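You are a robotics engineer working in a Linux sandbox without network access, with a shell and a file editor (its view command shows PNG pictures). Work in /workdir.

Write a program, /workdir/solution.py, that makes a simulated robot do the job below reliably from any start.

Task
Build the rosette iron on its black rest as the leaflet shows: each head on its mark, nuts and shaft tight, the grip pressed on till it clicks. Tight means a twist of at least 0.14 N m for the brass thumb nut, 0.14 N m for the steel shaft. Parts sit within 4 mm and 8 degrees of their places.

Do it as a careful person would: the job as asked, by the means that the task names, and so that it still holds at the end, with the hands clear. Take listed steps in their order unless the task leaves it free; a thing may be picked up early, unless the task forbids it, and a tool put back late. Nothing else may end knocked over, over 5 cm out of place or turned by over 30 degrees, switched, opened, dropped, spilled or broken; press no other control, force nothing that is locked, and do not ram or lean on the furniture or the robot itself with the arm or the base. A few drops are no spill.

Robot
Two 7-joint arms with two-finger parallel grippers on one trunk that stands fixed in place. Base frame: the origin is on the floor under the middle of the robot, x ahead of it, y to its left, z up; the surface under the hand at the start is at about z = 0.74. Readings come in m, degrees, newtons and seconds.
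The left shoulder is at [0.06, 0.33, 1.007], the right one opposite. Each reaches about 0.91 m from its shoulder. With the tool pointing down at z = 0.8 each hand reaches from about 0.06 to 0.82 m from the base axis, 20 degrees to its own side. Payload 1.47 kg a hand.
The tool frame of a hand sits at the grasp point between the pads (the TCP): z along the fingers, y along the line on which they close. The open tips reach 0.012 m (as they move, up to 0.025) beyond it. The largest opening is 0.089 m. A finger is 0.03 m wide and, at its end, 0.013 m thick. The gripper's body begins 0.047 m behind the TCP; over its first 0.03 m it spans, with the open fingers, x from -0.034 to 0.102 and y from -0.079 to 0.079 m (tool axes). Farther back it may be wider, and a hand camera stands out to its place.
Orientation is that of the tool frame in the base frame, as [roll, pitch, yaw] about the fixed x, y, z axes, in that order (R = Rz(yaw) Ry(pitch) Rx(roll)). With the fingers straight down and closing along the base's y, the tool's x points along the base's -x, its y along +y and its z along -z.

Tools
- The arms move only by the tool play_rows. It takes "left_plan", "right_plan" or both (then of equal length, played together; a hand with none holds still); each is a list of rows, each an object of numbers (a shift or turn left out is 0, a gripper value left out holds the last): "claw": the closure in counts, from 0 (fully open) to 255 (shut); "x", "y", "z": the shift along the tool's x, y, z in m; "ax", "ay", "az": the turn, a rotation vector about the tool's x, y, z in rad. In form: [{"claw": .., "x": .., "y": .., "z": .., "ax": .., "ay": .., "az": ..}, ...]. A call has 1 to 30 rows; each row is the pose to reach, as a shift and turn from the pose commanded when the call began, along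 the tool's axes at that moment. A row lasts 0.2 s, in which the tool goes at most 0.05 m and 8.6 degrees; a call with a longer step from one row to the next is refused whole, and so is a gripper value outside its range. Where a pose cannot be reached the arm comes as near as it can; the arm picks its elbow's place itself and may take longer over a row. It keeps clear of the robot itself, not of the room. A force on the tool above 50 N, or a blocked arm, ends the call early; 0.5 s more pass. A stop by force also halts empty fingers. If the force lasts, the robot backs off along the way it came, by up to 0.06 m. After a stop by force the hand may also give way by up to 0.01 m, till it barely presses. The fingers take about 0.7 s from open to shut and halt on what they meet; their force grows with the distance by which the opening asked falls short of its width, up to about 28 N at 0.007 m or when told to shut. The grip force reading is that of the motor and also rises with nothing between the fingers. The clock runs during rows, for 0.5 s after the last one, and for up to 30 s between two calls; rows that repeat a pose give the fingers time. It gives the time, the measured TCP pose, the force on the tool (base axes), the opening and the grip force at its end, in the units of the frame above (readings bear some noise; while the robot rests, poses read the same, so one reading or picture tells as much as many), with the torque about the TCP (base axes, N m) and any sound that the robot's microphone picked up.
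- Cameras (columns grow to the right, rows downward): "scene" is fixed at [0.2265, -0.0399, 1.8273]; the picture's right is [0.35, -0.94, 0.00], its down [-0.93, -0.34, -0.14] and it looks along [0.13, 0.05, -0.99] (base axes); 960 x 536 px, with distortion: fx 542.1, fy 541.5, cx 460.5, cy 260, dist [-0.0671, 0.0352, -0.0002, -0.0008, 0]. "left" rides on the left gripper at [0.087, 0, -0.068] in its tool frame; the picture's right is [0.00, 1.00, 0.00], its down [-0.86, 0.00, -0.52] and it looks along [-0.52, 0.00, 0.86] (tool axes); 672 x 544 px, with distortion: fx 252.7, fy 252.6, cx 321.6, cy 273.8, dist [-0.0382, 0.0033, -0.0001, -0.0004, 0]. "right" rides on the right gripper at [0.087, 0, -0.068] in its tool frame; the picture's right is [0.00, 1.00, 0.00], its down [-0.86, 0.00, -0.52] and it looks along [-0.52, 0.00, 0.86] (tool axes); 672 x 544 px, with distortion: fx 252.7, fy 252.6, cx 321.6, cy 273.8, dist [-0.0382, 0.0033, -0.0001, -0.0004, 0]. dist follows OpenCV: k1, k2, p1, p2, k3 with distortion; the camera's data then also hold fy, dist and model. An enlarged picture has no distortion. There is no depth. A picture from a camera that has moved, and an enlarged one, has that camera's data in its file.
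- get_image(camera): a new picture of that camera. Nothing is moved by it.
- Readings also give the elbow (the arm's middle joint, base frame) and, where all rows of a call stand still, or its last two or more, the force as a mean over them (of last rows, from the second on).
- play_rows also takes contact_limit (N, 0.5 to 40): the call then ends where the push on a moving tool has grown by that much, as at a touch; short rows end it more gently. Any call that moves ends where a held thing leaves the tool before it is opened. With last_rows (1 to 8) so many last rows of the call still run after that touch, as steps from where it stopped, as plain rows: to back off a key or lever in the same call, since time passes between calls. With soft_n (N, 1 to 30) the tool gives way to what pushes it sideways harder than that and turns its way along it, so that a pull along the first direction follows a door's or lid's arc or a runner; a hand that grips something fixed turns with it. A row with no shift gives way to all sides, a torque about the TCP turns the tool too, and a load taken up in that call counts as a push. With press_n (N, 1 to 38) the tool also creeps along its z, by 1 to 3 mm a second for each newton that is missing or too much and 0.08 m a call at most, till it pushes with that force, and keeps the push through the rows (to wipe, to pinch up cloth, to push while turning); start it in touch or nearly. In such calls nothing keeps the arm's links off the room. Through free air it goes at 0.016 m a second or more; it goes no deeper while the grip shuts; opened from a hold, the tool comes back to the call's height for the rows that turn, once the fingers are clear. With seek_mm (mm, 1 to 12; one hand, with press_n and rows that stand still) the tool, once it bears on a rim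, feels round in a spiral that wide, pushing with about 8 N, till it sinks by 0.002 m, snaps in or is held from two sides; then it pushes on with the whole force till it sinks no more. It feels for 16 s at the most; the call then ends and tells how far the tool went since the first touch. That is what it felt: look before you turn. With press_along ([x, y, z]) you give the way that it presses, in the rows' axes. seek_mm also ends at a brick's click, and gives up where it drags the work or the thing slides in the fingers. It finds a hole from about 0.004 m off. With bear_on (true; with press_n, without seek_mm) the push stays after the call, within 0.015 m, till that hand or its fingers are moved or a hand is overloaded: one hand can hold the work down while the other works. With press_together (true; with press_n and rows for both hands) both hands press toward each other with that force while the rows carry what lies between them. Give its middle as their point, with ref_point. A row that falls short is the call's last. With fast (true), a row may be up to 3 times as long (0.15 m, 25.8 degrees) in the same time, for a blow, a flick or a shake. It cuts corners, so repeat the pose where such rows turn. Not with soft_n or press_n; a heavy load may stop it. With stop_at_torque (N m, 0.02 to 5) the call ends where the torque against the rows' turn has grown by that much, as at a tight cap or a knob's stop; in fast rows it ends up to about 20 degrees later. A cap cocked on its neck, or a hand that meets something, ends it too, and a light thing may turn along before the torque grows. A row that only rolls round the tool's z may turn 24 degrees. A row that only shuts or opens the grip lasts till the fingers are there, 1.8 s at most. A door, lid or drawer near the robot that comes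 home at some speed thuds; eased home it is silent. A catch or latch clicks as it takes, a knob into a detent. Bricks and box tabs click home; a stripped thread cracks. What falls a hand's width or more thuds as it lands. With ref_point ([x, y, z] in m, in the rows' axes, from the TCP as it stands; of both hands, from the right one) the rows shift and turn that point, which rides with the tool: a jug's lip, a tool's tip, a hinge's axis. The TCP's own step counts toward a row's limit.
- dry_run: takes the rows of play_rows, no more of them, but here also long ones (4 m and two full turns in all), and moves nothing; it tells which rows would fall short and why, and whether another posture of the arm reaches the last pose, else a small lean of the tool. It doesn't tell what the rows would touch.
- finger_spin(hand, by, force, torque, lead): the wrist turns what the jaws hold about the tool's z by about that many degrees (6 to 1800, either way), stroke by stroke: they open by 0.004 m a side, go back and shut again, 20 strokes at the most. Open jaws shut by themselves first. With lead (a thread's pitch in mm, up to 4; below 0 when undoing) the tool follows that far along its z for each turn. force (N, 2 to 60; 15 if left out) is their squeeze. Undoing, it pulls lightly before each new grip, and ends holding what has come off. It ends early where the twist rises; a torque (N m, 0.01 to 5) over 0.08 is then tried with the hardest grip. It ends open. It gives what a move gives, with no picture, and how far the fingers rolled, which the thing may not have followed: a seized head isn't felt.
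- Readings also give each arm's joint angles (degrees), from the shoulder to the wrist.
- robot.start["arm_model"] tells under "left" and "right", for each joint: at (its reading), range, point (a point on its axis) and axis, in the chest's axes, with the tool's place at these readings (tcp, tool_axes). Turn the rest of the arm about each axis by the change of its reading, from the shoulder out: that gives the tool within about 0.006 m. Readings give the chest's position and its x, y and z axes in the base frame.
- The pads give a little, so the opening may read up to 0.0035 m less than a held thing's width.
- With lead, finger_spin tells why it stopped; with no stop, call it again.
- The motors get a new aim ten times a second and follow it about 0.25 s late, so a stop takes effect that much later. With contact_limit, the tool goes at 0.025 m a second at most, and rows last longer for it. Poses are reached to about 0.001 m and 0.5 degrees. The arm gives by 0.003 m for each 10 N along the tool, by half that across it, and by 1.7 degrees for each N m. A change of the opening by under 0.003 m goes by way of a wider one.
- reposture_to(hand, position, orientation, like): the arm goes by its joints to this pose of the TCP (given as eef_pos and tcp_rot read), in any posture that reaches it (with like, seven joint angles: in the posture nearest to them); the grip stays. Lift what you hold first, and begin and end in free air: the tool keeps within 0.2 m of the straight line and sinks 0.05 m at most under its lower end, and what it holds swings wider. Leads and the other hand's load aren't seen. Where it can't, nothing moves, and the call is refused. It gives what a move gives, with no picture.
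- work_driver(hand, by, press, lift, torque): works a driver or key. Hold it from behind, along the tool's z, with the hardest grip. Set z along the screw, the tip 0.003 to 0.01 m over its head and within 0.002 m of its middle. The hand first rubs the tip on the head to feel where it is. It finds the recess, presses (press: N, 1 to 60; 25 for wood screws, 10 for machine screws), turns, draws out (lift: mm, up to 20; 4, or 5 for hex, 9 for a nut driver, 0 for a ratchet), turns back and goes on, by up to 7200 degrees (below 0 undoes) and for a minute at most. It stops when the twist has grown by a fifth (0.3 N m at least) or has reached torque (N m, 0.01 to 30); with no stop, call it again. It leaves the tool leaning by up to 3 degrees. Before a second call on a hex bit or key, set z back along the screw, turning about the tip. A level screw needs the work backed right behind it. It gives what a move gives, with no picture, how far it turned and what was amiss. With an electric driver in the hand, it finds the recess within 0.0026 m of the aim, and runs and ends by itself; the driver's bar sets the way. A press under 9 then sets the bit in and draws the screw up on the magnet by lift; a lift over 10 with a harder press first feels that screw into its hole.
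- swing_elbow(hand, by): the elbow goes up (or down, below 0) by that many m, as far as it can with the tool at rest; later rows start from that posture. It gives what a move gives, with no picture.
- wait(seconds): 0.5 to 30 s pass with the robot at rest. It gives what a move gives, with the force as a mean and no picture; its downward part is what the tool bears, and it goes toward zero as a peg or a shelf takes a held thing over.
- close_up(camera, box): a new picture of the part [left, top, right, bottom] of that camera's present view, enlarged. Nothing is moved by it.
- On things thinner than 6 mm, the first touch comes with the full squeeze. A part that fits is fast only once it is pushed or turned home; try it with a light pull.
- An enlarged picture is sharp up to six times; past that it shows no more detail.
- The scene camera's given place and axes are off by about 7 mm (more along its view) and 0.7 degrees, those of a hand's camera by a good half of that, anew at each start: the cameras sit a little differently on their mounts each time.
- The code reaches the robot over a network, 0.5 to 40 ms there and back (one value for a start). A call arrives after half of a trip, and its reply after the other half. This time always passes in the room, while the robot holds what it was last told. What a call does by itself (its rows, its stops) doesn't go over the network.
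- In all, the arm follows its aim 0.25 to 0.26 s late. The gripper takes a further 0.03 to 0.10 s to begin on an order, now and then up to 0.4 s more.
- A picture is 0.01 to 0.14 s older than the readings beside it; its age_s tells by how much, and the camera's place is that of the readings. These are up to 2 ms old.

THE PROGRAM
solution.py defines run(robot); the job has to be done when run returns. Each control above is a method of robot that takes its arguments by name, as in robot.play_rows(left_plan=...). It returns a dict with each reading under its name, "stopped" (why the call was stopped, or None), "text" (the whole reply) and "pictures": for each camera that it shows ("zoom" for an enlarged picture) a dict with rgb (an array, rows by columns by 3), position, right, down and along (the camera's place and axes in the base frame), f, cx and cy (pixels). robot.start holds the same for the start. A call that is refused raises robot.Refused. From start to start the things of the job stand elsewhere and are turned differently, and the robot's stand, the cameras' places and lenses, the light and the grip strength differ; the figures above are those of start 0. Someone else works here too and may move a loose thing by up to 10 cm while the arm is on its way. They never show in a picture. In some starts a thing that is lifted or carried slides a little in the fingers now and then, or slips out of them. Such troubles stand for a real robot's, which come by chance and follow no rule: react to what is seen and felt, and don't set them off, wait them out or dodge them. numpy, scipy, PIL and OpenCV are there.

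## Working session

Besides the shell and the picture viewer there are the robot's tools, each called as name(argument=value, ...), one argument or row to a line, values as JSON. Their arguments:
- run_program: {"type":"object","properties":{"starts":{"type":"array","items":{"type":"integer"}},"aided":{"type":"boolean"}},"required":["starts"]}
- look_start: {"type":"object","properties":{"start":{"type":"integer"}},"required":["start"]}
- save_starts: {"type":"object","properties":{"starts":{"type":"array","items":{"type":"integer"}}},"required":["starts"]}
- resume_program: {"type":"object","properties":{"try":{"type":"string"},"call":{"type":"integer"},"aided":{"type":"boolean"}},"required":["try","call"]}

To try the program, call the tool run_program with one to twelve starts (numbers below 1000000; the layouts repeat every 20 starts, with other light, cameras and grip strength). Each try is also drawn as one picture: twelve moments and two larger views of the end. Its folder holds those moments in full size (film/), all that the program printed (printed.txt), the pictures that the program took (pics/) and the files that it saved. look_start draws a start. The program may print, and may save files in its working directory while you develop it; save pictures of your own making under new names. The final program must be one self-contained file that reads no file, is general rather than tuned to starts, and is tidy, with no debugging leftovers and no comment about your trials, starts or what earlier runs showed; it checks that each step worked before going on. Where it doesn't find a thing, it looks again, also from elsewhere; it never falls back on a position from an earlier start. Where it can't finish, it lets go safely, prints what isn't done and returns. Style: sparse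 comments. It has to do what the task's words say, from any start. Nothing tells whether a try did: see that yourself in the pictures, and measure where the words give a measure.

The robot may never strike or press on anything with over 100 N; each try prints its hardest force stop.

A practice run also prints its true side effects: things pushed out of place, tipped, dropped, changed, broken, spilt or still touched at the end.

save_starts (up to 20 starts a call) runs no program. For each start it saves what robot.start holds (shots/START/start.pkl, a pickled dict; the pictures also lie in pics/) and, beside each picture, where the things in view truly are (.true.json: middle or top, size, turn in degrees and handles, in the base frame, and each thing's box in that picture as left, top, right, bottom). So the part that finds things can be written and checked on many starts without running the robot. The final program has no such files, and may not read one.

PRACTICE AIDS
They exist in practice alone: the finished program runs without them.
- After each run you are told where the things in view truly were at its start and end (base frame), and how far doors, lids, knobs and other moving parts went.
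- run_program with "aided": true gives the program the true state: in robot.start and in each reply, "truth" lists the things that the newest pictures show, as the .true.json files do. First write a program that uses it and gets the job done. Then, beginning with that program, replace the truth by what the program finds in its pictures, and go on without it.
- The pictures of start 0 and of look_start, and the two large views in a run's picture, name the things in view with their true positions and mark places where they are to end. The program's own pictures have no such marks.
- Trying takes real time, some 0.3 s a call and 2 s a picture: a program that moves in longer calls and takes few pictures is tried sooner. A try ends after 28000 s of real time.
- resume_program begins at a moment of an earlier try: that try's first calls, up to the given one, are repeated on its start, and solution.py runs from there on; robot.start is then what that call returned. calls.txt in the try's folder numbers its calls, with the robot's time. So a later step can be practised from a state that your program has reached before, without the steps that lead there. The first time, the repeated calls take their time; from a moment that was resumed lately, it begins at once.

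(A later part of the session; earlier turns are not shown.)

```bash
cd /workdir && cat src/g_hands.py
```

```text
# ---------------------------------------------------------------- handling parts

BACK_OFF = Pose([0, 0, -0.08])


def grasp(kind, yaw, lean=0):
    """The tool's pose in the frame of the part that it is to hold."""
    part = PARTS[kind]
    return pointing_down(UP * part.pinch * MM, yaw, lean) * Pose(UP * (part.depth * MM - finger_tip(part.width * MM)))


def levelled(pose):
    """The nearest pose that is upright or upside down."""
    way = UP * np.sign(pose.R[2, 2])
    return Pose(pose.p, turn(np.cross(pose.R[:, 2], way)) @ pose.R)


def askew(hold):
    return 180 - hold.tilt


def releases(kind, hold):
    """(cost, tool pose) of letting a part go over the origin at each lean: upright, or else as it lies best."""
    part, shape = PARTS[kind], SHAPES[kind]
    hull, cloud = hand_hull(part.width * MM + 0.012, part.width * MM), hold.out(shape.cloud[::3])
    margin = np.where(hull[:, 2] > 0.015, 1.5 * MM, 6 * MM)
    square = np.arctan2(hold.R[0, 2], -hold.R[2, 2]) / DEG
    options = []
    for lean in wrap(square + np.arange(0, 360, 4)):
        if abs(lean) < 72:
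            tool = pointing_down([0, 0, 0], 0, lean)
            foot, held = (cloud @ tool.R[2]).min(), tool * hold
            drop, tilt = max(foot - (hull @ tool.R[2] - margin).min(), 0), held.tilt
            if tilt < part.stands:
                cost = tilt / 3
            elif tilt < part.overturns:
                cost = 75 + max(tilt - part.lies, (part.lies - tilt) * shape.height / 0.05) / 2
            else:
                cost = 160 + (180 - tilt) / 4
            tool.p -= [*held.out([0, 0, shape.height / 2])[:2], foot - drop]
            options.append((cost + (drop / MM) ** 2 / 8 * (1 + 4 * (part.stands < 10)) + lean ** 2 / 500, tool))
    return options


@cache
def righting(kind, lean):
    """The cost of the best release after a grasp at this lean."""
    return min(cost for cost, _ in releases(kind, grasp(kind, 0, lean).inverse()))


class Handler(Cell):
    def fetch(self, kind, seat):
        """Takes a part of this kind so that it can be brought to the seat; stands it up or nearer first."""
        for _ in range(7):
            arm, thing = min(product(self.arms, self.candidates(kind)), key=lambda pair: self.effort(*pair, seat))
            self.take_turn(arm)
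            self.examine(arm, thing, seat)
            try:
                self.pick(arm, thing, seat)
            except NoRoom:
                self.make_room(arm, thing, seat)
                continue
            if askew(arm.load.pose) < 28 and self.spare(arm, seat.p) > 0:
                with suppress(NoRoom):
                    self.placing(arm, seat)
                    return arm
            self.bench.shunned.append(thing.middle)
            self.set_down(arm, seat)
        raise Trouble(f'the {kind} could not be taken upright')

    def spare(self, arm, place):
        """The arm's reach to spare over a place, less a safe distance from the other hand."""
        reach = arm.spare_reach(pointing_down([*place[:2], place[2] + 0.12], 0))
        return min(reach - 0.015, self.leeway(arm, place) - 0.27)

    def effort(self, arm, thing, seat):
        here, there = self.spare(arm, thing.pose.p), self.spare(arm, seat.p)
        return (2 * (here < 0) - 20 * min(here, 0) + (there < 0) - 3 * min(here, there, 0.08) + 0.1 * arm.parked
                + thing.pose.tilt / 100 + 1.5 * thing.failures.count(arm.hand) - 0.5 * min(thing.score, 1.5)
                - 5 * self.bench.on_rest(thing.middle) * (len(thing.failures) < 2))

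    def plan_grasp(self, arm, thing, seat, slack=0.0):
        """The grasp with room for the fingers that is most nearly square; in a tight place, a narrow one."""
        kind, part, pose = thing.kind, PARTS[thing.kind], thing.pose.raised(slack)
        hull = hand_hull(thing.opening, part.width * MM)
        tips = hull[hull[:, 2] > 0.015]
        zs = np.arange(part.pinch - 12, part.pinch + 12, 0.5) * MM
        band = np.outer(zs[np.interp(zs, *thing.shape.profile.T, left=0, right=0) > (part.width / 2 - 0.4) * MM], UP)
        floor, reach = thing.lowest + slack + MM, finger_tip(part.width * MM) - (1.5 if thing.hemmed_in else 2.5) * MM
        tips_crowding = self.bench.crowding(tips, thing)

        def make(option):
            square, offset = option
            hand = Pose(square.out(offset), square.R)
            tool, (x, _, z) = pose * hand, hand.into(band).T
            covered = np.count_nonzero((np.abs(x) < 14 * MM) & (z < reach))
            if covered > 6 and tool.out(tips)[:, 2].min() > floor and tips_crowding(tool) < CLASH:
                cloud = hand.into(thing.shape.cloud)
                if not any(inside_hand(cloud, gap).any() for gap in ((part.width + 3) * MM, thing.opening)):
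                    return tool if arm.spare_reach(self.short_of(tool, thing)) > 0.008 else None
            return None

        try:
            return self.choose(arm, self.grasps(arm, thing, seat), hull, thing, make)
        except NoRoom:
            if thing.hemmed_in:
                raise
        thing.hemmed_in = True
        return self.plan_grasp(arm, thing, seat, slack)

    def grasps(self, arm, thing, seat):
        """(cost, (grasp, offset from it)) of the ways to take a part as it lies."""
        kind, pose = thing.kind, thing.pose
        yaws = np.arange(0, 360, 90 if kind == 'cross' else 15)
        if kind != 'cross' and abs(pose.tilt - 90) < 74:
            uphill = np.arctan2(pose.R[2, 1], pose.R[2, 0]) / DEG
            yaws = uphill + (yaws if kind == 'nut' and abs(pose.tilt - 90) > 50 else np.array([0, 180]))
        tried = [tool.R[:, 1] for tool in self.bench.bad_grasps if thing.covers(tool.p, 0.02)]
        offsets = list(product((0, -4, 4, -7, 7, -10, 10, -12, 12), (0, 0.2, 0.4, 0.6, 0.8)))
        for yaw, lean in product(yaws, range(-180, 180, 6)):
            square = grasp(kind, yaw, lean)
            tool = pose * square
            if tool.tilt > 117:
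                cost = righting(kind, lean) + min(abs(lean), 30) / 3 + 8 * (lean != 0) + (180 - tool.tilt) ** 2 / 300
                cost += 40 * (abs(tool.R[2, 1]) + sum((tool.R[:, 1] @ way) ** 2 for way in tried))
                if thing.shape.period == 360 and pose.tilt < 30:
                    cost += 40 * (abs(arm.twist(seat * grasp(kind, yaw))) > 140)
                dear = 1.8 if tool.tilt > 160 else 0.8
                for shift, lift in offsets:
                    offset = shift * MM, 0, -lift * PARTS[kind].depth * MM
                    yield cost + dear * abs(shift) + 12 * lift, (square, offset)

    def short_of(self, tool, thing):
        """The pose from which the fingers go in."""
        top = max(thing.pose.out(thing.shape.cloud)[:, 2].max() + 0.01, BENCH + 0.05)
        lowest = tool.out([[-0.015, 0, 0.025], [0.015, 0, 0.025], [0.114, 0, -0.05]])[:, 2].min()
        return tool * Pose([0, 0, (top - lowest) / tool.R[2, 2]])

    def examine(self, arm, thing, seat):
        """Measures a loose part in a picture from above and one from where the fingers would go in."""
        part, yaw = PARTS[thing.kind], split_turn(arm.aim.R)[0]
        thing.failures.append(arm.hand)
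        with suppress(NoRoom):
            yaw = split_turn(self.plan_grasp(arm, thing, seat, 0.005).R)[0]
        wide = self.look_over(arm, thing.middle, 0.27, yaw)
        self.take_stock(wide)
        if thing in self.bench.loose:
            try:
                above = self.short_of(self.plan_grasp(arm, thing, seat, 0.005), thing)
                self.travel(arm, above, gap=thing.opening)
            except NoRoom:
                self.look_over(arm, thing.middle, 0.22, yaw + 120)
            pose, score = self.measure([wide, arm.look(thing.bounds(0.012))], thing)
            if score > (0.65 if self.bench.on_rest(thing.middle, 0.02) else 0.85) * part.least:
                floor = POCKETS if thing.kind == 'nut' and self.bench.on_rest(pose.p) else BENCH
                thing.pose = pose.raised(max(floor - Thing(thing.kind, pose).lowest, 0))
                return
            self.bench.doubt(thing)
        self.look_for(arm, thing.kind, [thing.middle])
        raise Trouble(f'the {thing.kind} is not where it was')

    def measure(self, views, thing):
        """Fits a loose part to two views; a nut or the guard may lie any way up."""
        kind, shape = thing.kind, thing.shape
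        shifts = lattice(np.eye(3), 7.5, 7.5, 7.5, step=1.5 * MM)
        if self.bench.on_rest(thing.middle):
            sight = unit(views[0].eye.p - thing.middle)
            shifts = np.vstack([shifts + far * sight for far in np.arange(0, 0.07, 0.012)])
        guesses = [[thing.pose]]
        if kind in ('nut', 'guard'):
            tilts = (PARTS[kind].lies, *PARTS[kind].falls) if kind == 'nut' else ()
            groups = [[R] for R in shape.attitudes((0, 180), 360)]
            groups += [shape.attitudes([tilt], 20) for tilt in tilts if tilt < 180]
            guesses += [[Pose(thing.middle, R) * Pose(-UP * shape.height / 2) for R in group] for group in groups]
        elif thing.pose.tilt > 30:
            hinge = unit(np.cross(UP, thing.pose.R[:, 2]))
            lying = turn(hinge * (PARTS[kind].lies - thing.pose.tilt) * DEG) @ thing.pose.R
            guesses.append([Pose(thing.middle, lying) * Pose(-UP * shape.height / 2)])
        found = []
        for poses in guesses:
            starts = poses[:1] + scan(views, shape, poses, shifts, 2 if len(poses) == 1 else 4, 0.7)
            pose, score = best_fit(views, shape, starts, (4, 4, 4, 8, 8, 8), keep=2)
            slant = 90 - abs(pose.tilt - 90)
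            if slant >= (10 if kind == 'nut' else 2):
                found.append((pose, score))
            if slant < 10:
                found.append(fit(views, shape, levelled(pose), (2, 2, 2, 0.01, 0.01, 3), blurs=(0.7, 0.5, 0.35, 0.22)))
        expected = 180 * any(thing.covers(place, 0.01) for place in self.bench.overturned)
        bias = 0.04 if kind == 'nut' else 0.015
        return max(found, key=lambda pair: pair[1] + bias * (abs(pair[0].tilt - expected) < 1))

    def pick(self, arm, thing, seat):
        part = PARTS[thing.kind]
        tool = self.plan_grasp(arm, thing, seat)
        above = self.short_of(tool, thing)
        if not self.go_near(arm, above, thing.opening):
            if fit([arm.look(thing.bounds(0.012))], thing.shape, thing.pose, (1, 1, 1, 2, 2, 2))[1] < 0.6 * part.least:
                raise Trouble(f'the {thing.kind} has moved')
        if arm.touch(tool, 4, 4 * MM):
            if np.linalg.norm(arm.pose.p - tool.p) > 2 * MM:
                self.bench.bad_grasps.append(tool)
                arm.move(above, step=0.02)
                raise Trouble(f'the fingers met something beside the {thing.kind}')
            arm.move(arm.aim.raised(1.5 * MM), settle=0)
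        arm.grip()
        if abs(arm.gap - part.width * MM) > 3.5 * MM:
            self.bench.bad_grasps.append(tool)
            arm.grip(thing.opening)
            arm.move(above, step=0.02)
            self.bench.doubt(thing)
            self.look_for(arm, thing.kind, [thing.middle])
            raise Trouble(f'the fingers missed the {thing.kind}')
        hold = arm.pose.inverse() * thing.pose
        pinch = hold.out(UP * part.pinch * MM)
        R = turn(np.cross(hold.R[:, 2], unit(hold.R[:, 2] * [1, 0, 1]))) @ hold.R
        self.bench.loose = [other for other in self.bench.loose
                            if other is not thing and (other.kind != thing.kind or part.count > 1)]
        arm.load = Thing(thing.kind, Pose([pinch[0], arm.jaws[1], pinch[2]], R) * Pose(-UP * part.pinch * MM))
        arm.source = thing.middle

    def make_room(self, arm, thing, seat):
        """Pushes a part out of a tight place, or else takes its nearest neighbour away."""
        neighbours = [other for other in self.bench.loose if other is not thing and other.covers(thing.middle, 0.1)]
        if len(thing.failures) % 4 or not neighbours:
            with suppress(NoRoom):
                return self.push(arm, thing, *self.plan_push(arm, thing))
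        if not neighbours:
            raise NoRoom(f'the {arm.hand} hand cannot get at the {thing.kind}')
        other = min(neighbours, key=lambda other: np.hypot(*(other.middle - thing.middle)[:2]) - other.shape.height / 2)
        self.examine(arm, other, seat)
        self.pick(arm, other, seat)
        self.bench.shunned += [other.middle, thing.middle]
        self.set_down(arm, seat)

    def plan_push(self, arm, thing, length=0.045):
        """Where the shut fingers start, just behind the part or else on top of it, and where they end."""
        hull, cloud = hand_hull(0, 0), thing.pose.out(thing.shape.cloud[::3])
        room, crowding = self.bench.elbow_room(thing), self.bench.crowding(hull, thing)
        top, options, ends = cloud[:, 2].max() - thing.lowest + 2 * MM, [], {}
        rises = [rise for rise in (2 * MM, 7 * MM, 15 * MM) if rise < top - 6 * MM] + [top] * (thing.kind == 'nut')
        for heading in range(0, 360, 15):
            way = np.r_[polar(1, heading * DEG), 0]
            free = [self.bench.grid.read(room, cloud + share * length * way) for share in (0.2, 0.5, 1, 1.3)]
            rubbing = np.mean(np.array(free) == 0)
            if rubbing > 0.04:
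                continue
            for swing, lean, rise in product(range(0, 360, 45), (0, 20, 40), rises):
                tool = pointing_down([0, 0, 0], heading + swing, lean)
                hand = tool.out(hull)
                foot = hand[hand[:, 2] < hand[:, 2].min() + 3 * MM]
                tool.p += (thing.middle - foot.mean(0)) * [1, 1, 0] + UP * (thing.lowest + rise - hand[:, 2].min())
                if rise < top:
                    low = tool.out(hull[hand[:, 2] < hand[:, 2].min() + top - rise])
                    tool.p -= way * ((low @ way).max() - (cloud @ way).min() + 3 * MM)
                else:
                    tool.p += way * max(np.ptp(foot @ way) / 2 - 4 * MM, 0)
                cost = 2000 * (max(0.05 - np.min(free[2:]), 0) + rubbing) + rise / MM + lean / 4 + 6 * (swing % 90 > 0)
                options.append((cost, (tool, way * (length + 3 * MM), rise == top)))

        def make(option):
            tool, shift, on_top = option
            ends[tool] = Pose(tool.p + shift, tool.R), on_top
            passing = [tool.raised(0.02), Pose(tool.p + shift / 2, tool.R), ends[tool][0]]
            return tool if all(crowding(pose) < CLASH and arm.spare_reach(pose) > 0.01 for pose in passing) else None
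        start = self.choose(arm, options, hull, thing, make)
        return start, *ends[start]

    def push(self, arm, thing, start, end, on_top):
        self.travel(arm, start.raised(0.06), gap=0.0)
        felt = arm.touch(start.raised(-0.012 * on_top), 3, 4 * MM)
        if felt == on_top or abs(arm.pose.p[2] - start.p[2]) < 2 * MM:
            arm.move(arm.aim.raised(-MM if on_top else MM), settle=0)
            arm.touch(Pose([*end.p[:2], arm.aim.p[2]], end.R), 10, 4 * MM)
        back = 3 * MM * (UP if on_top else unit(start.p - end.p))
        arm.move(Pose(arm.aim.p + back, end.R), Pose(arm.aim.p + back + 0.06 * UP, end.R), step=0.02)
        self.bench.loose.remove(thing)
        self.look_for(arm, thing.kind, [thing.middle + end.p - start.p])
        for other in self.bench.loose:
            if other.kind == thing.kind and other.covers(thing.middle, 0.06):
                other.failures = thing.failures

    def go_near(self, arm, tool, gap=None):
        """Straight to a pose if it is close by, else by way of free air; tells whether it was close."""
        near = distances([tool.p], [arm.aim.p])[0, 0] < 0.015 and angle_between(tool, arm.aim) < 20
        if near:
            arm.move(tool, gap=gap)
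        else:
            self.travel(arm, tool, gap)
        return near

    def placing(self, arm, seat):
        """The seat, turned by the part's symmetry to suit the wrist."""
        hold, width = arm.load.pose, PARTS[arm.load.kind].width * MM
        clear = seat.raised(4 * MM)
        options = [(0, clear.spun(yaw) * hold.inverse()) for yaw in range(0, 360, arm.load.shape.period or 15)]
        return (self.choose(arm, options, hand_hull(width + 0.012, width)) * hold).raised(-4 * MM)

    def present(self, arm, seat, height, around):
        """Brings the load over its seat and takes a picture of both."""
        self.go_near(arm, (seat * arm.load.pose.inverse()).raised(height))
        held = Thing(arm.load.kind, arm.pose * arm.load.pose)
        view = arm.look(np.vstack([held.bounds(8 * MM), held.bounds(0) - 0.025 * UP, around]))
        self.check_hold(arm, view)
        return view

    def check_hold(self, arm, view):
        """Finds how the load lies in the fingers; it may have slid and swung about the pads."""
        load, part, axes = arm.load, PARTS[arm.load.kind], view.tool.R
        pose, score = fit([view], load.shape, view.tool * load.pose, (0.8, 0.5, 0.4, 0.5, 0.7, 2), axes)
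        pinch = Pose(load.pose.out(UP * part.pinch * MM))
        swung = [view.tool * pinch * Pose([0, 0, 0], turn([0, pitch * DEG, 0])) * pinch.inverse() * load.pose
                 for pitch in range(-24, 25, 4)]
        slide = min(load.shape.height / MM / 2, 18)
        shifts = lattice(axes, 5 + slide * abs(axes[2, 0]), 0, slide + 3) - slide * MM * UP
        starts = scan([view], load.shape, swung, shifts, 5)
        slid, slid_score = best_fit([view], load.shape, starts, (3, 0.5, 3, 0.5, 4, 2), axes)
        if slid_score > 1.15 * score + 0.02:
            pose, score = slid, slid_score
        load.score = score / part.least
        if load.score < 0.6:
            raise Trouble(f'the {load.kind} does not lie in the fingers as it was taken')
        load.pose = view.tool.inverse() * pose
        if askew(load.pose) < 10:
            arm.jaws[1] += 0.5 * (load.pose.out(UP * part.pinch * MM)[1] - arm.jaws[1])

    def insert(self, arm, seat, joint, nudges):
        """Lowers the load onto its mate; gives the height over the seat that it got to."""
        hold = arm.load.pose
        for nudge in nudges:
            tool = Pose(seat.p + [*nudge, 0], seat.R) * hold.inverse()
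            arm.move(tool.raised(max(arm.aim.p[2] - tool.p[2], joint.entry + 3 * MM)))
            for limit in (3, 4, 5):
                arm.touch(tool.raised(joint.low - 2 * MM), limit, 2 * MM)
                height = (arm.pose * hold).p[2] - seat.p[2]
                if height < joint.high or arm.reading('wrist_force')[2] > 2 and height > joint.entry - 2.5 * MM:
                    break
            if height < joint.high:
                break
            arm.move(tool.raised(max(height, joint.entry) + 3 * MM), step=0.02, settle=0)
        return height

    def release(self, arm):
        """Lets go and rises clear of the part."""
        thing, arm.load = Thing(arm.load.kind, arm.pose * arm.load.pose), None
        arm.grip(PARTS[thing.kind].width * MM + 0.012)
        self.withdraw(arm, thing)
        return thing

    def withdraw(self, arm, thing):
        away = self.short_of(arm.aim, thing) * Pose([0, 0, -0.012])
        if arm.aim.into(away.p)[2] < 0:
            arm.move(self.lifted(arm, away, 0), step=0.025)

    def plan_set_down(self, arm, seat):
        """The tool's pose for letting the load go at a free place; if not upright, where it can be taken aslant."""
        load, part = arm.load, PARTS[arm.load.kind]
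        takers = [other for other in self.arms if self.spare(other, seat.p) > 0]
        hull = hand_hull(part.width * MM + 0.012, part.width * MM)
        crowding = self.bench.crowding(hull)

        def allowed(place):
            far = distances([place], [arm.shoulder])[0, 0] > 0.36
            return far and self.spare(arm, place) > 0.01 and any(self.spare(other, place) > 0.01 for other in takers)

        def make(option):
            spot, swing, tool = option
            tool = upright(spot, arm.bearing(spot) + swing) * tool
            held = tool * load.pose
            again = pointing_down(spot + 0.042 * UP, np.arctan2(held.R[1, 2], held.R[0, 2]) / DEG, -30)
            if held.tilt > part.stands and (abs(arm.twist(again)) > 125 or arm.spare_reach(again) < 0.045
                                            or crowding(again) > CLASH or arm.posture(again) is None):
                return None
            away = tool * BACK_OFF
            if arm.spare_reach(away) < 0.005 or tool.tilt < 150 and arm.posture(away) is None:
                return None
            return tool

        spots = self.bench.free_spots(arm.aim.p, max(load.shape.reach, load.shape.height / 3), allowed)
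        options = [(cost + k / 2, (spot, swing, tool)) for (cost, tool), (k, spot), swing
                   in product(releases(load.kind, load.pose), enumerate(spots), range(-150, 151, 30))]
        return self.choose(arm, options, hull, make=make)

    def set_down(self, arm, seat):
        load = arm.load
        for _ in range(3):
            tool, hold = self.plan_set_down(arm, seat), load.pose
            self.travel(arm, tool.raised(0.05), beyond=[tool, tool * BACK_OFF])
            with suppress(Trouble):
                self.check_hold(arm, arm.look(Thing(load.kind, arm.pose * hold).bounds(0.02)))
            if angle_between(load.pose, hold) < 3:
                break
        arm.touch(tool.raised(-0.008), 3, 2 * MM)
        if load.score > 0.6 and Thing(load.kind, arm.pose * load.pose).lowest > self.bench.level(tool.p) + 0.012:
            self.bench.shunned.append(tool.p)
            load.score = 0
            arm.move(tool.raised(0.05), step=0.02)
            raise Trouble(f'something is in the way of the {load.kind}')
        thing = self.release(arm)
        self.bench.overturned = [thing.middle] * bool(thing.pose.tilt > PARTS[thing.kind].overturns)
        if thing.pose.tilt < 5:
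            self.bench.loose.append(Thing(thing.kind, levelled(thing.pose)))
        else:
            self.look_for(arm, thing.kind, [thing.middle])
```

```bash
cd /workdir && cat src/h_job.py src/z_dev.py
```

```text
# ---------------------------------------------------------------- the leaflet's steps

SHOULDER, CROSS_TOP, HUB_TOP, GUARD_SEAT, GRIP_SEAT = 0.046, 0.004, 0.018, 0.048, 0.059
NUDGES = [np.zeros((1, 2)), np.vstack([[0, 0], polar(1.3 * MM, np.arange(0, 360, 90) * DEG)]),
          polar(2.2 * MM, np.arange(30, 360, 60) * DEG)]

# heights over the seat: where the part first meets its mate, and between which it has gone on
Joint = namedtuple('Joint', 'entry low high')
JOINTS = {kind: Joint(*np.array(heights) * MM) for kind, heights in {
    **dict.fromkeys(HEADS, (4, -3, 1.8)), 'cross': (20, -3, 2), 'nut': (16, 3.2, 9), 'shaft': (12, 2, 9),
    'guard': (47, -3, 2), 'grip': (43, -3, 20)}.items()}

NUT_PITCH, NUT_TURNS, SHAFT_PITCH, SHAFT_TURNS = 1.0 * MM, 6, 1.25 * MM, 4
PUSH, LIFT, SNUG, TIGHT = 14, 6, 0.1, 0.2


def kind_of_part(name):
    return name.split()[-1]


class Job(Handler):
    def __init__(self, robot):
        super().__init__(robot)
        self.started, self.fast = set(), set()

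    def mates(self, name):
        return {'cross': HEADS, 'nut': name.split()[:1], 'shaft': ['cross'], 'guard': ['shaft'],
                'grip': ['shaft']}.get(kind_of_part(name), [])

    def seat(self, name, arm):
        """Where a part ends up, from what is known of its mates."""
        kind, mates = kind_of_part(name), [self.bench.built[mate].pose for mate in self.mates(name)]
        if kind in HEADS:
            return arm.rest * SEATS[kind]
        if kind == 'cross':
            studs = np.array([complex(*pose.p[:2]) for pose in mates])
            yaw = np.angle(-((studs - studs.mean()) ** 4).sum()) / 4 / DEG
            return upright([studs.mean().real, studs.mean().imag, POCKETS + SHOULDER], yaw)
        height = {'nut': CROSS_TOP, 'shaft': HUB_TOP, 'guard': HUB_TOP + GUARD_SEAT, 'grip': HUB_TOP + GRIP_SEAT}[kind]
        return upright([*mates[0].out(0.1 * UP * (kind in ('guard', 'grip')))[:2], POCKETS + SHOULDER + height])

    def locate(self, view, name, spread=(1, 1, 0.2, 0.2, 0.2, 2)):
        """Refreshes the pose of a part that is already built in; tells whether it was seen."""
        thing = self.bench.built[name]
        pose, score = fit([view], thing.shape, thing.pose, spread, blurs=(1.0, 0.6, 0.35, 0.22))
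        if score > 0.6 * PARTS[thing.kind].least:
            thing.pose = pose
        return thing.pose is pose

    def nearest_arm(self, thing, seat):
        arm = min(self.arms, key=lambda arm: self.effort(arm, thing, seat))
        self.take_turn(arm)
        return arm

    def sits(self, thing, seat):
        off, joint = seat.inverse() * thing.pose, JOINTS[thing.kind]
        square = thing.kind not in HEADS or abs(wrap(off.yaw, thing.shape.period)) < 4
        level = off.tilt < (2.5 if thing.shape.period else 8)
        return square and level and np.hypot(*off.p[:2]) < 3 * MM and joint.low - MM < off.p[2] < joint.high + MM

    def place(self, name):
        """Puts a part onto its mates and sees that it sits there."""
        kind, bench = kind_of_part(name), self.bench
        seat = self.seat(name, self.arms[0])
        there = [thing for thing in bench.loose if thing.kind == kind and thing.covers(seat.p, 3 * MM)]
        if there:
            arm = self.nearest_arm(there[0], seat)
            self.examine(arm, there[0], seat)
            if self.sits(there[0], self.seat(name, arm)):
                bench.loose.remove(there[0])
                bench.built[name] = there[0]
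                return
        arm = self.fetch(kind, seat)
        seat = self.lower(arm, name)
        thing = self.release(arm)
        view = arm.look(thing.bounds(8 * MM))
        heights = np.arange(thing.pose.p[2], seat.p[2], -2 * MM)[1:] if kind == 'grip' else []
        starts = [thing.pose] + [upright([*seat.p[:2], z]) for z in heights]
        thing.pose, score = best_fit([view], thing.shape, starts, (1.5, 1.5, 0.5, 2, 2, 4))
        if score < 0.6 * PARTS[kind].least or not self.sits(thing, seat):
            bench.loose.append(thing)
            raise Trouble(f'the {kind} does not sit in its place')
        thing.pose = upright([*thing.pose.p[:2], (seat if thing.shape.period else thing.pose).p[2]], thing.pose.yaw)
        bench.built[name] = thing

    def lower(self, arm, name):
        """Brings the load to its seat and gives the seat; the hand still holds it."""
        kind = arm.load.kind
        joint, mates = JOINTS[kind], self.mates(name)
        for nudges in NUDGES:
            seat = self.placing(arm, self.seat(name, arm))
            things = [self.bench.built[mate] for mate in mates] or [Thing(kind, seat)]
            view = self.present(arm, seat, joint.entry + 0.034, np.vstack([thing.bounds(0) for thing in things]))
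            for mate in mates:
                self.locate(view, mate)
            if askew(arm.load.pose) > 32 or abs(arm.gap - PARTS[kind].width * MM) > 5 * MM:
                raise Trouble(f'the {kind} has shifted in the fingers')
            seat = self.placing(arm, self.seat(name, arm))
            self.arms[0].clicked = self.arms[1].clicked = False
            height = self.insert(arm, seat, joint, nudges)
            if joint.low < height < joint.high:
                return seat
            arm.move(arm.aim.raised(max(joint.entry + 0.01 - height, 0.002)), step=0.02, settle=0)
            if kind == 'nut' and height < joint.low:
                arm.load.pose = arm.load.pose * Pose(UP * arm.load.shape.height, np.diag([1.0, -1, -1]))
                raise Trouble('the nut did not catch the thread; it may be upside down')
        raise Trouble(f'the {kind} did not go on')

    def straddle(self, name, height, width, lean=0, shift=0, orbit=0):
        """Brings an open hand round a built part, the tips about this height over its seat."""
        thing = self.bench.built[name]
        arm = self.nearest_arm(thing, thing.pose)
        thing.failures.append(arm.hand)
        hand = pointing_down([0, 0, 0], 0, lean) * Pose(np.array([shift, 0, 4 * MM - finger_tip(width)]) - arm.jaws)
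        opening, seat = width + 0.01, self.seat(name, arm).raised(height + 4 * MM)

        def make(yaw):
            ends = [seat.spun(yaw - way) * hand for way in (0, orbit)]
            roomy = all(arm.spare_reach(self.short_of(end, thing)) > 0.01 and abs(arm.twist(end)) < 150 for end in ends)
            return ends[0] if roomy and arm.posture(ends[1]) is not None else None

        now = split_turn(arm.aim.R)[0]
        options = [(abs(swing) / 200, now + swing) for swing in range(-180, 180, 15)]
        swept = [(hand.inverse() * upright([0, 0, 0], -share * orbit) * hand).out(BODY) for share in (0, 0.33, 0.67, 1)]
        tool = self.choose(arm, options, np.vstack(swept), thing, make)
        self.go_near(arm, self.short_of(tool, thing) * Pose([0, 0, -0.012]), opening)
        view = arm.look(np.vstack([self.bench.built[other].bounds(0) for other in (name, *self.mates(name))]))
        for mate in self.mates(name):
            self.locate(view, mate)
        centre = self.seat(name, arm).p + UP * (height + 4 * MM)
        tool = Pose(tool.p + centre - seat.p, tool.R)
        above = self.short_of(tool, thing)
        arm.move(above)
        if arm.touch(tool, 5, 3 * MM) and np.linalg.norm(arm.pose.p - tool.p) > 1.5 * MM:
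            arm.move(above, step=0.02)
            raise Trouble(f'the fingers did not get round the {thing.kind}')
        thing.failures.pop()
        span = (arm.twist(tool) - orbit, arm.twist(tool)) if lean else (-150, 150)
        return arm, Stance(centre, hand.inverse().p, np.round(hand.R.T @ -UP, 9), opening, *span)

    def run_down(self, arm, stance, degrees, pitch):
        strokes = int(np.ceil(degrees / 300))
        for _ in range(strokes):
            if arm.drive(stance, degrees / strokes, 24, PUSH, pitch, SNUG):
                break

    def pull_tight(self, arm, stance, stroke, push):
        """Turns on slowly till the twist is felt, and felt again at once."""
        for limit in [TIGHT] * 3 + [0.85 * TIGHT] * 5:
            if arm.drive(stance, stroke, stroke / 26, push, 0, limit) and arm.drive(stance, 39, 3, push, 0, limit):
                return
        raise Trouble('the thread does not come tight')

    def head_error(self, arm, head):
        """How far a head is turned off its mark, anticlockwise."""
        thing = self.bench.built[head]
        view = arm.look(thing.bounds(3 * MM))
        spun = [thing.pose.spun(yaw) for yaw in range(0, thing.shape.period, 3)]
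        starts = scan([view], thing.shape, spun, lattice(np.eye(3), 1, 1, 0))
        pose, score = best_fit([view], thing.shape, starts, (1, 1, 0.2, 0.2, 0.2, 4))
        if score < 0.2:
            raise Trouble(f'the {head} head is not seen')
        thing.pose = pose
        return wrap(pose.yaw - arm.rest.yaw, thing.shape.period)

    def true_up(self, arm, head, stance):
        """Turns a head onto its mark by its loose nut, which it follows when slightly lifted."""
        error, follows = self.head_error(arm, head) - 0.8, 1.0
        for _ in range(8):
            if abs(error) < 2.2:
                break
            stroke = np.clip(error / follows, -130, 50)
            stance = stance._replace(centre=np.r_[self.bench.built[head].pose.p[:2], stance.centre[2]])
            arm.drive(stance, stroke, max(3, abs(stroke) / 25), -LIFT, 0, SNUG if stroke > 0 else None)
            before, error = error, self.head_error(arm, head) - 0.8
            follows = np.clip((before - error) / stroke, 0.7 * follows, 1)

    def tighten_nut(self, name):
        """The head tends to turn along, so it is turned back before the nut is pulled tight."""
        head, nut = name.split()[0], self.bench.built[name]
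        arm, stance = self.straddle(name, 4 * MM, PARTS['nut'].width * MM)
        if name not in self.started:
            self.started.add(name)
            self.run_down(arm, stance, 360 * NUT_TURNS - 80, NUT_PITCH)
        for _ in range(4):
            self.true_up(arm, head, stance)
            self.pull_tight(arm, stance, 108, PUSH)
            if abs(self.head_error(arm, head)) < 4:
                self.fast.add(name)
                break
            arm.drive(stance, -70, 4, PUSH)
        nut.pose = self.seat(name, arm)
        self.withdraw(arm, nut)
        if name not in self.fast:
            raise Trouble(f'the {head} head does not stay on its mark')

    def tighten_shaft(self, name):
        """Runs it down by the stem, then takes the knurled foot from aslant, where the fingers have more purchase."""
        shaft = self.bench.built[name]
        arm, stance = self.straddle(name, 42 * MM, PARTS['shaft'].width * MM)
        self.run_down(arm, stance, 360 * SHAFT_TURNS + 360, SHAFT_PITCH)
        shaft.pose = self.seat(name, arm)
        self.withdraw(arm, shaft)
        arm, stance = self.straddle(name, 4 * MM, 23 * MM, -36, 7 * MM, 54)
        self.pull_tight(arm, stance, 54, 0)
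        self.fast.add(name)
        self.withdraw(arm, shaft)

    def press_grip(self, name):
        """Presses on the grip's top, unless it has already clicked home in the fingers."""
        grip = self.bench.built[name]
        if self.clicked() and grip.pose.p[2] < self.seat(name, self.arms[0]).p[2] + 3 * MM:
            self.fast.add(name)
            return
        arm = self.nearest_arm(grip, grip.pose)
        seat = self.seat(name, arm)
        top = pointing_down(seat.p + UP * (grip.shape.height + finger_tip(0)), split_turn(arm.aim.R)[0])
        self.go_near(arm, top.raised(JOINTS['grip'].high + 0.012))
        arm.grip()
        for force in (6, 12, 20):
            felt = arm.touch(top.raised(-0.018), force, MM)
            if felt and abs(arm.pose.p[2] - top.p[2]) < 3 * MM and (self.clicked() or force == 20):
                self.fast.add(name)
                break
        arm.move(top.raised(0.04), step=0.02)
        if name not in self.fast:
            raise Trouble('the grip did not click home')

    def clicked(self):
        return any(arm.clicked for arm in self.arms)

    def steps(self):
        """(what, method, part, where it is noted once done), in the leaflet's order."""
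        built, fast = self.bench.built, self.fast
        steps = [(f'the {kind} head on its mark', self.place, kind, built) for kind in HEADS]
        steps += [('the cross on the studs', self.place, 'cross', built)]
        for head in sorted(HEADS, key=lambda kind: self.spare(self.arms[1], (self.bench.rest * SEATS[kind]).p)):
            steps += [(f'a nut on the {head} head', self.place, f'{head} nut', built),
                      (f'the nut on the {head} head tight', self.tighten_nut, f'{head} nut', fast)]
        return steps + [('the shaft on the cross', self.place, 'shaft', built),
                        ('the shaft tight', self.tighten_shaft, 'shaft', fast),
                        ('the guard on the shaft', self.place, 'guard', built),
                        ('the grip on the shaft', self.place, 'grip', built),
                        ('the grip pressed home', self.press_grip, 'grip', fast)]

    def recover(self, name):
        """Frees the hands after a trouble, and looks for what has fallen."""
        for arm in self.arms:
            load, arm.load, where = arm.load, None, arm.pose
            if load:
                arm.grip()
                arm.load = load if arm.gap > 3 * MM else None
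            if arm.balked:
                self.free_arm(arm)
            if arm.load:
                self.set_down(arm, self.bench.rest)
            elif load:
                self.after_fall(arm, name, Thing(load.kind, where * load.pose))

    def after_fall(self, arm, name, thing):
        bench, kind = self.bench, thing.kind
        start, end = arm.source, thing.middle
        if bench.on_rest(end, 0.06):
            view = self.look_over(arm, bench.rest.p, 0.27, split_turn(arm.aim.R)[0])
            seat = upright(self.seat(name, arm).p, thing.pose.yaw)
            rise = JOINTS[kind].entry / 2
            starts = scan([view], thing.shape, [seat.raised(rise)], lattice(np.eye(3), 4, 4, rise / MM + 2))
            self.admit(Search(view, bench), Thing(kind, best_fit([view], thing.shape, starts, (3, 3, 3, 4, 4, 6))[0]))
            if 'cross' not in bench.built:
                self.check_heads(arm, view)
            self.take_stock(view, kind)
        if bench.lacks(kind):
            self.look_for(arm, kind, [start + share * (end - start) for share in (0.1, 0.55, 1, 1.4)])

    def check_heads(self, arm, view):
        for kind in [kind for kind in HEADS if kind in self.bench.built]:
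            head = self.bench.built[kind]
            if not (self.locate(view, kind, (2, 2, 0.5, 2, 2, 4)) and self.sits(head, self.seat(kind, arm))):
                self.bench.loose.append(self.bench.built.pop(kind))

    def build(self):
        """Works through the steps; gives those that are not done."""
        steps, failures = self.steps(), Counter()
        while todo := [step for step in steps if step[2] not in step[3]]:
            what, method, name, _ = todo[0]
            if failures[what] >= 14:
                break
            try:
                self.recover(name)
                method(name)
            except Exception as trouble:
                print(f'{what}: {trouble}')
                failures[what] += 7 if isinstance(trouble, Lost) else 1
        return [step[0] for step in todo]

    def clear_hands(self):
        for arm in self.arms:
            for _ in range(2):
                with suppress(Exception):
                    if arm.load:
                        self.set_down(arm, self.bench.rest)
            with suppress(Exception):
                if arm.load:
                    arm.touch(arm.aim.raised(BENCH - arm.aim.p[2]), 3, 4 * MM)
                    self.release(arm)
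            for _ in range(2):
                with suppress(Exception):
                    if arm.balked:
                        self.free_arm(arm)
                    self.park(arm)


def run(robot):
    job = Job(robot)
    for _ in range(3):
        try:
            job.set_up()
            break
        except Exception as trouble:
            print(f'Looking round: {trouble}')
    else:
        print('Not done: no part of the iron is built.')
        return
    left = job.build()
    job.clear_hands()
    print(f'Not done: {"; ".join(left)}.' if left else 'The iron is built.')


# ================= development only
import pickle, time, traceback, sys, builtins
np.set_printoptions(precision=2, suppress=True, linewidth=200)
class Halt(BaseException): pass
class Dev:
    cap = 2400; out = None; views = []; t = 0; truth = []; n = 0
def say(*a):
    if Dev.out is None: Dev.out = open('trace.txt', 'w')
    builtins.print(f'[{Dev.n} {Dev.t:.0f}]', *a, file=Dev.out, flush=True)
def ps(p): return f'{np.round(p.p * 1000, 1)} yaw {p.yaw:.1f} tilt {p.tilt:.1f}'
class Spy:
    def __init__(s, robot): s.r = robot; s.start = robot.start; s.Refused = robot.Refused
    def __getattr__(s, name):
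        def f(**kw):
            try: r = getattr(s.r, name)(**kw)
            except s.Refused as e: say('REFUSED', name, str(e)[:300]); raise
            Dev.n += 1; Dev.t = r.get('t', Dev.t)
            if Dev.t > Dev.cap: raise Halt
            if 'truth' in r and r['truth']: Dev.truth = r['truth']
            h = kw.get('hand') or ('left' if 'left_plan' in kw else 'right' if 'right_plan' in kw else None)
            extra = ' | '.join(x for x in r['text'].split('\n') if not x.startswith(('t:', 'left_', 'right_', 'chest', 'left joints', 'right joints', 'stops so', 'truth')))
            if h and name != 'dry_run':
                o = {k: v for k, v in kw.items() if not k.endswith('_plan') and k not in ('hand', 'like', 'position', 'orientation', 'ref_point')}
                say('    ', h[0], name, len(kw.get(h + '_plan', [])), o or '', np.round(np.array(r[h + '_eef_pos']) * 1000, 1), r[h + '_tcp_rot'], 'F', r[h + '_wrist_force'], 'Mz', r[h + '_moment'][2], 'gap', r[h + '_finger_gap'], 'q', np.round(r[h + '_joint angles']).astype(int).tolist(), extra[:330].replace('the force on the tool changed by as much as was asked', 'TOUCH').replace('; the commanded pose now lies on the row\'s line, as far along as the tool', ''))
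            return r
        return f
def hook(cls, name, after=None, before=None):
    old = getattr(cls, name) if isinstance(cls, type) else cls[name]
    def new(*a, **k):
        if before: before(*a, **k)
        r = old(*a, **k)
        if after: after(r, *a, **k)
        return r
    if isinstance(cls, type): setattr(cls, name, new)
    else: cls[name] = new
def truth_of(kind, pose):
    c = pose.out([0, 0, SHAPES[kind].height / 2]); T = [t for t in Dev.truth if kind in t['name']]
    if not T: return ''
    t = min(T, key=lambda t: np.linalg.norm(c - t['centre']))
    return f"ERR {np.round((c - t['centre']) * 1000, 1)} tyaw {wrap(t['yaw'] + 90 - pose.yaw, SHAPES[kind].period or 1e-9):.1f} ttilt {t['tilt']}"
def note_view(v, arm, points):
    v.n = Dev.n
    fr = sys._getframe(2)
    Dev.views.append(dict(n=Dev.n, hand=arm.hand, tag=fr.f_code.co_name, pic={k: x for k, x in v.picture.items() if k != 'rgb'}, tool=(v.tool.p, v.tool.R), gap=v.gap, mount=arm.mount, gain=arm.gain,
        load=arm.load and (arm.load.kind, arm.load.pose.p, arm.load.pose.R), truth=Dev.truth, built={k: (t.kind, t.pose.p, t.pose.R) for k, t in (JOB[0].bench.built if JOB[0].bench else {}).items()},
        loose=[(t.kind, t.pose.p, t.pose.R, t.score) for t in (JOB[0].bench.loose if JOB[0].bench else [])], rest=arm.rest and (arm.rest.p, arm.rest.R)))
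    say('  look', arm.hand, fr.f_code.co_name, 'f', v.f)
    pickle.dump(Dev.views, open('views.pkl', 'wb'))
JOB = []
hook(Arm, 'look', note_view)
hook(Job, '__init__', lambda r, s, robot: JOB.append(s))
hook(globals(), 'calibrate', lambda r, v: say('CAL', r[0][:3] * 1e3, r[0][3:] / DEG, ps(r[1]), 'rms', round(r[2] * 1e3, 3)))
hook(Cell, 'take_stock', lambda r, s, v, lost=None: say('  stock', lost, len(r), ', '.join(f'{t.kind} {t.pose.p[0]:.3f} {t.pose.p[1]:.3f} t{t.pose.tilt:.0f} {t.score:.2f}' for t in s.bench.loose if lost in (None, t.kind))) or lost and say('  LOST', lost, 'truth', [(t['centre'], t['tilt']) for t in Dev.truth if lost in t['name'] and abs(t['centre'][2] - 0.805) > 0.0005], 'known', [(np.round(t.middle, 3).tolist(), round(t.pose.tilt), round(t.score, 2)) for t in s.bench.loose if t.kind == lost]))
hook(Handler, 'measure', lambda r, s, v, t: say('  measure', t.kind, ps(r[0]), f'score {r[1]:.2f}', truth_of(t.kind, r[0])))
hook(Handler, 'pick', lambda r, s, arm, *a: say('  picked', arm.hand, arm.load.kind, ps(arm.load.pose), 'lean', round(180 - arm.aim.tilt)))
hook(Handler, 'release', lambda r, s, arm: say('  released', r.kind, ps(r.pose), 'lean', round(180 - arm.aim.tilt)))
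hook(Handler, 'check_hold', lambda r, s, arm, v: say('  hold', arm.load.kind, ps(arm.load.pose), f'score {arm.load.score:.2f}', truth_of(arm.load.kind, v.tool * arm.load.pose)), lambda s, arm, v: say('  prior', ps(arm.load.pose)))
hook(Handler, 'insert', lambda r, s, arm, seat, *a: say('  inserted', arm.load.kind, round(r * 1e3, 1)), lambda s, arm, seat, *a: say('  insert at', ps(seat)))
hook(Job, 'locate', lambda r, s, v, name, *a: say('  locate', name, r, ps(s.bench.built[name].pose), f'score {match(v, s.bench.built[name].shape, s.bench.built[name].pose):.2f}', truth_of(s.bench.built[name].kind, s.bench.built[name].pose)))
hook(Job, 'sits', lambda r, s, t, seat: say('  sits', r, t.kind, ps(seat.inverse() * t.pose), truth_of(t.kind, t.pose)))
hook(Job, 'head_error', lambda r, s, arm, head: say('  HEAD', head, arm.hand[0], round(r, 1), [(t['yaw']) for t in Dev.truth if np.hypot(*(np.array(t['centre'][:2]) - s.bench.built[head].pose.p[:2])) < 0.012]))
for _m in ('place', 'tighten_nut', 'tighten_shaft', 'press_grip'):
    hook(Job, _m, lambda r, s, name: say('DONE', name, f'cpu {time.process_time():.0f}'), lambda s, name, _m=_m: say('STEP', _m, name))
import builtins
def print(*a):
    e = sys.exc_info()[1]
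    if e is not None and not isinstance(e, Halt):
        say('TROUBLE', *a)
        if not isinstance(e, Trouble): say(traceback.format_exc())
    builtins.print(f'[{Dev.n}]', *[str(x)[:110] for x in a])
_run = run
def run(robot):
    try:
        _run(Spy(robot))
    except Halt:
        print('halted')
    except BaseException:
        say(traceback.format_exc()); raise
    finally:
        print('t', Dev.t, 'calls', Dev.n, 'cpu', round(time.process_time()))
```

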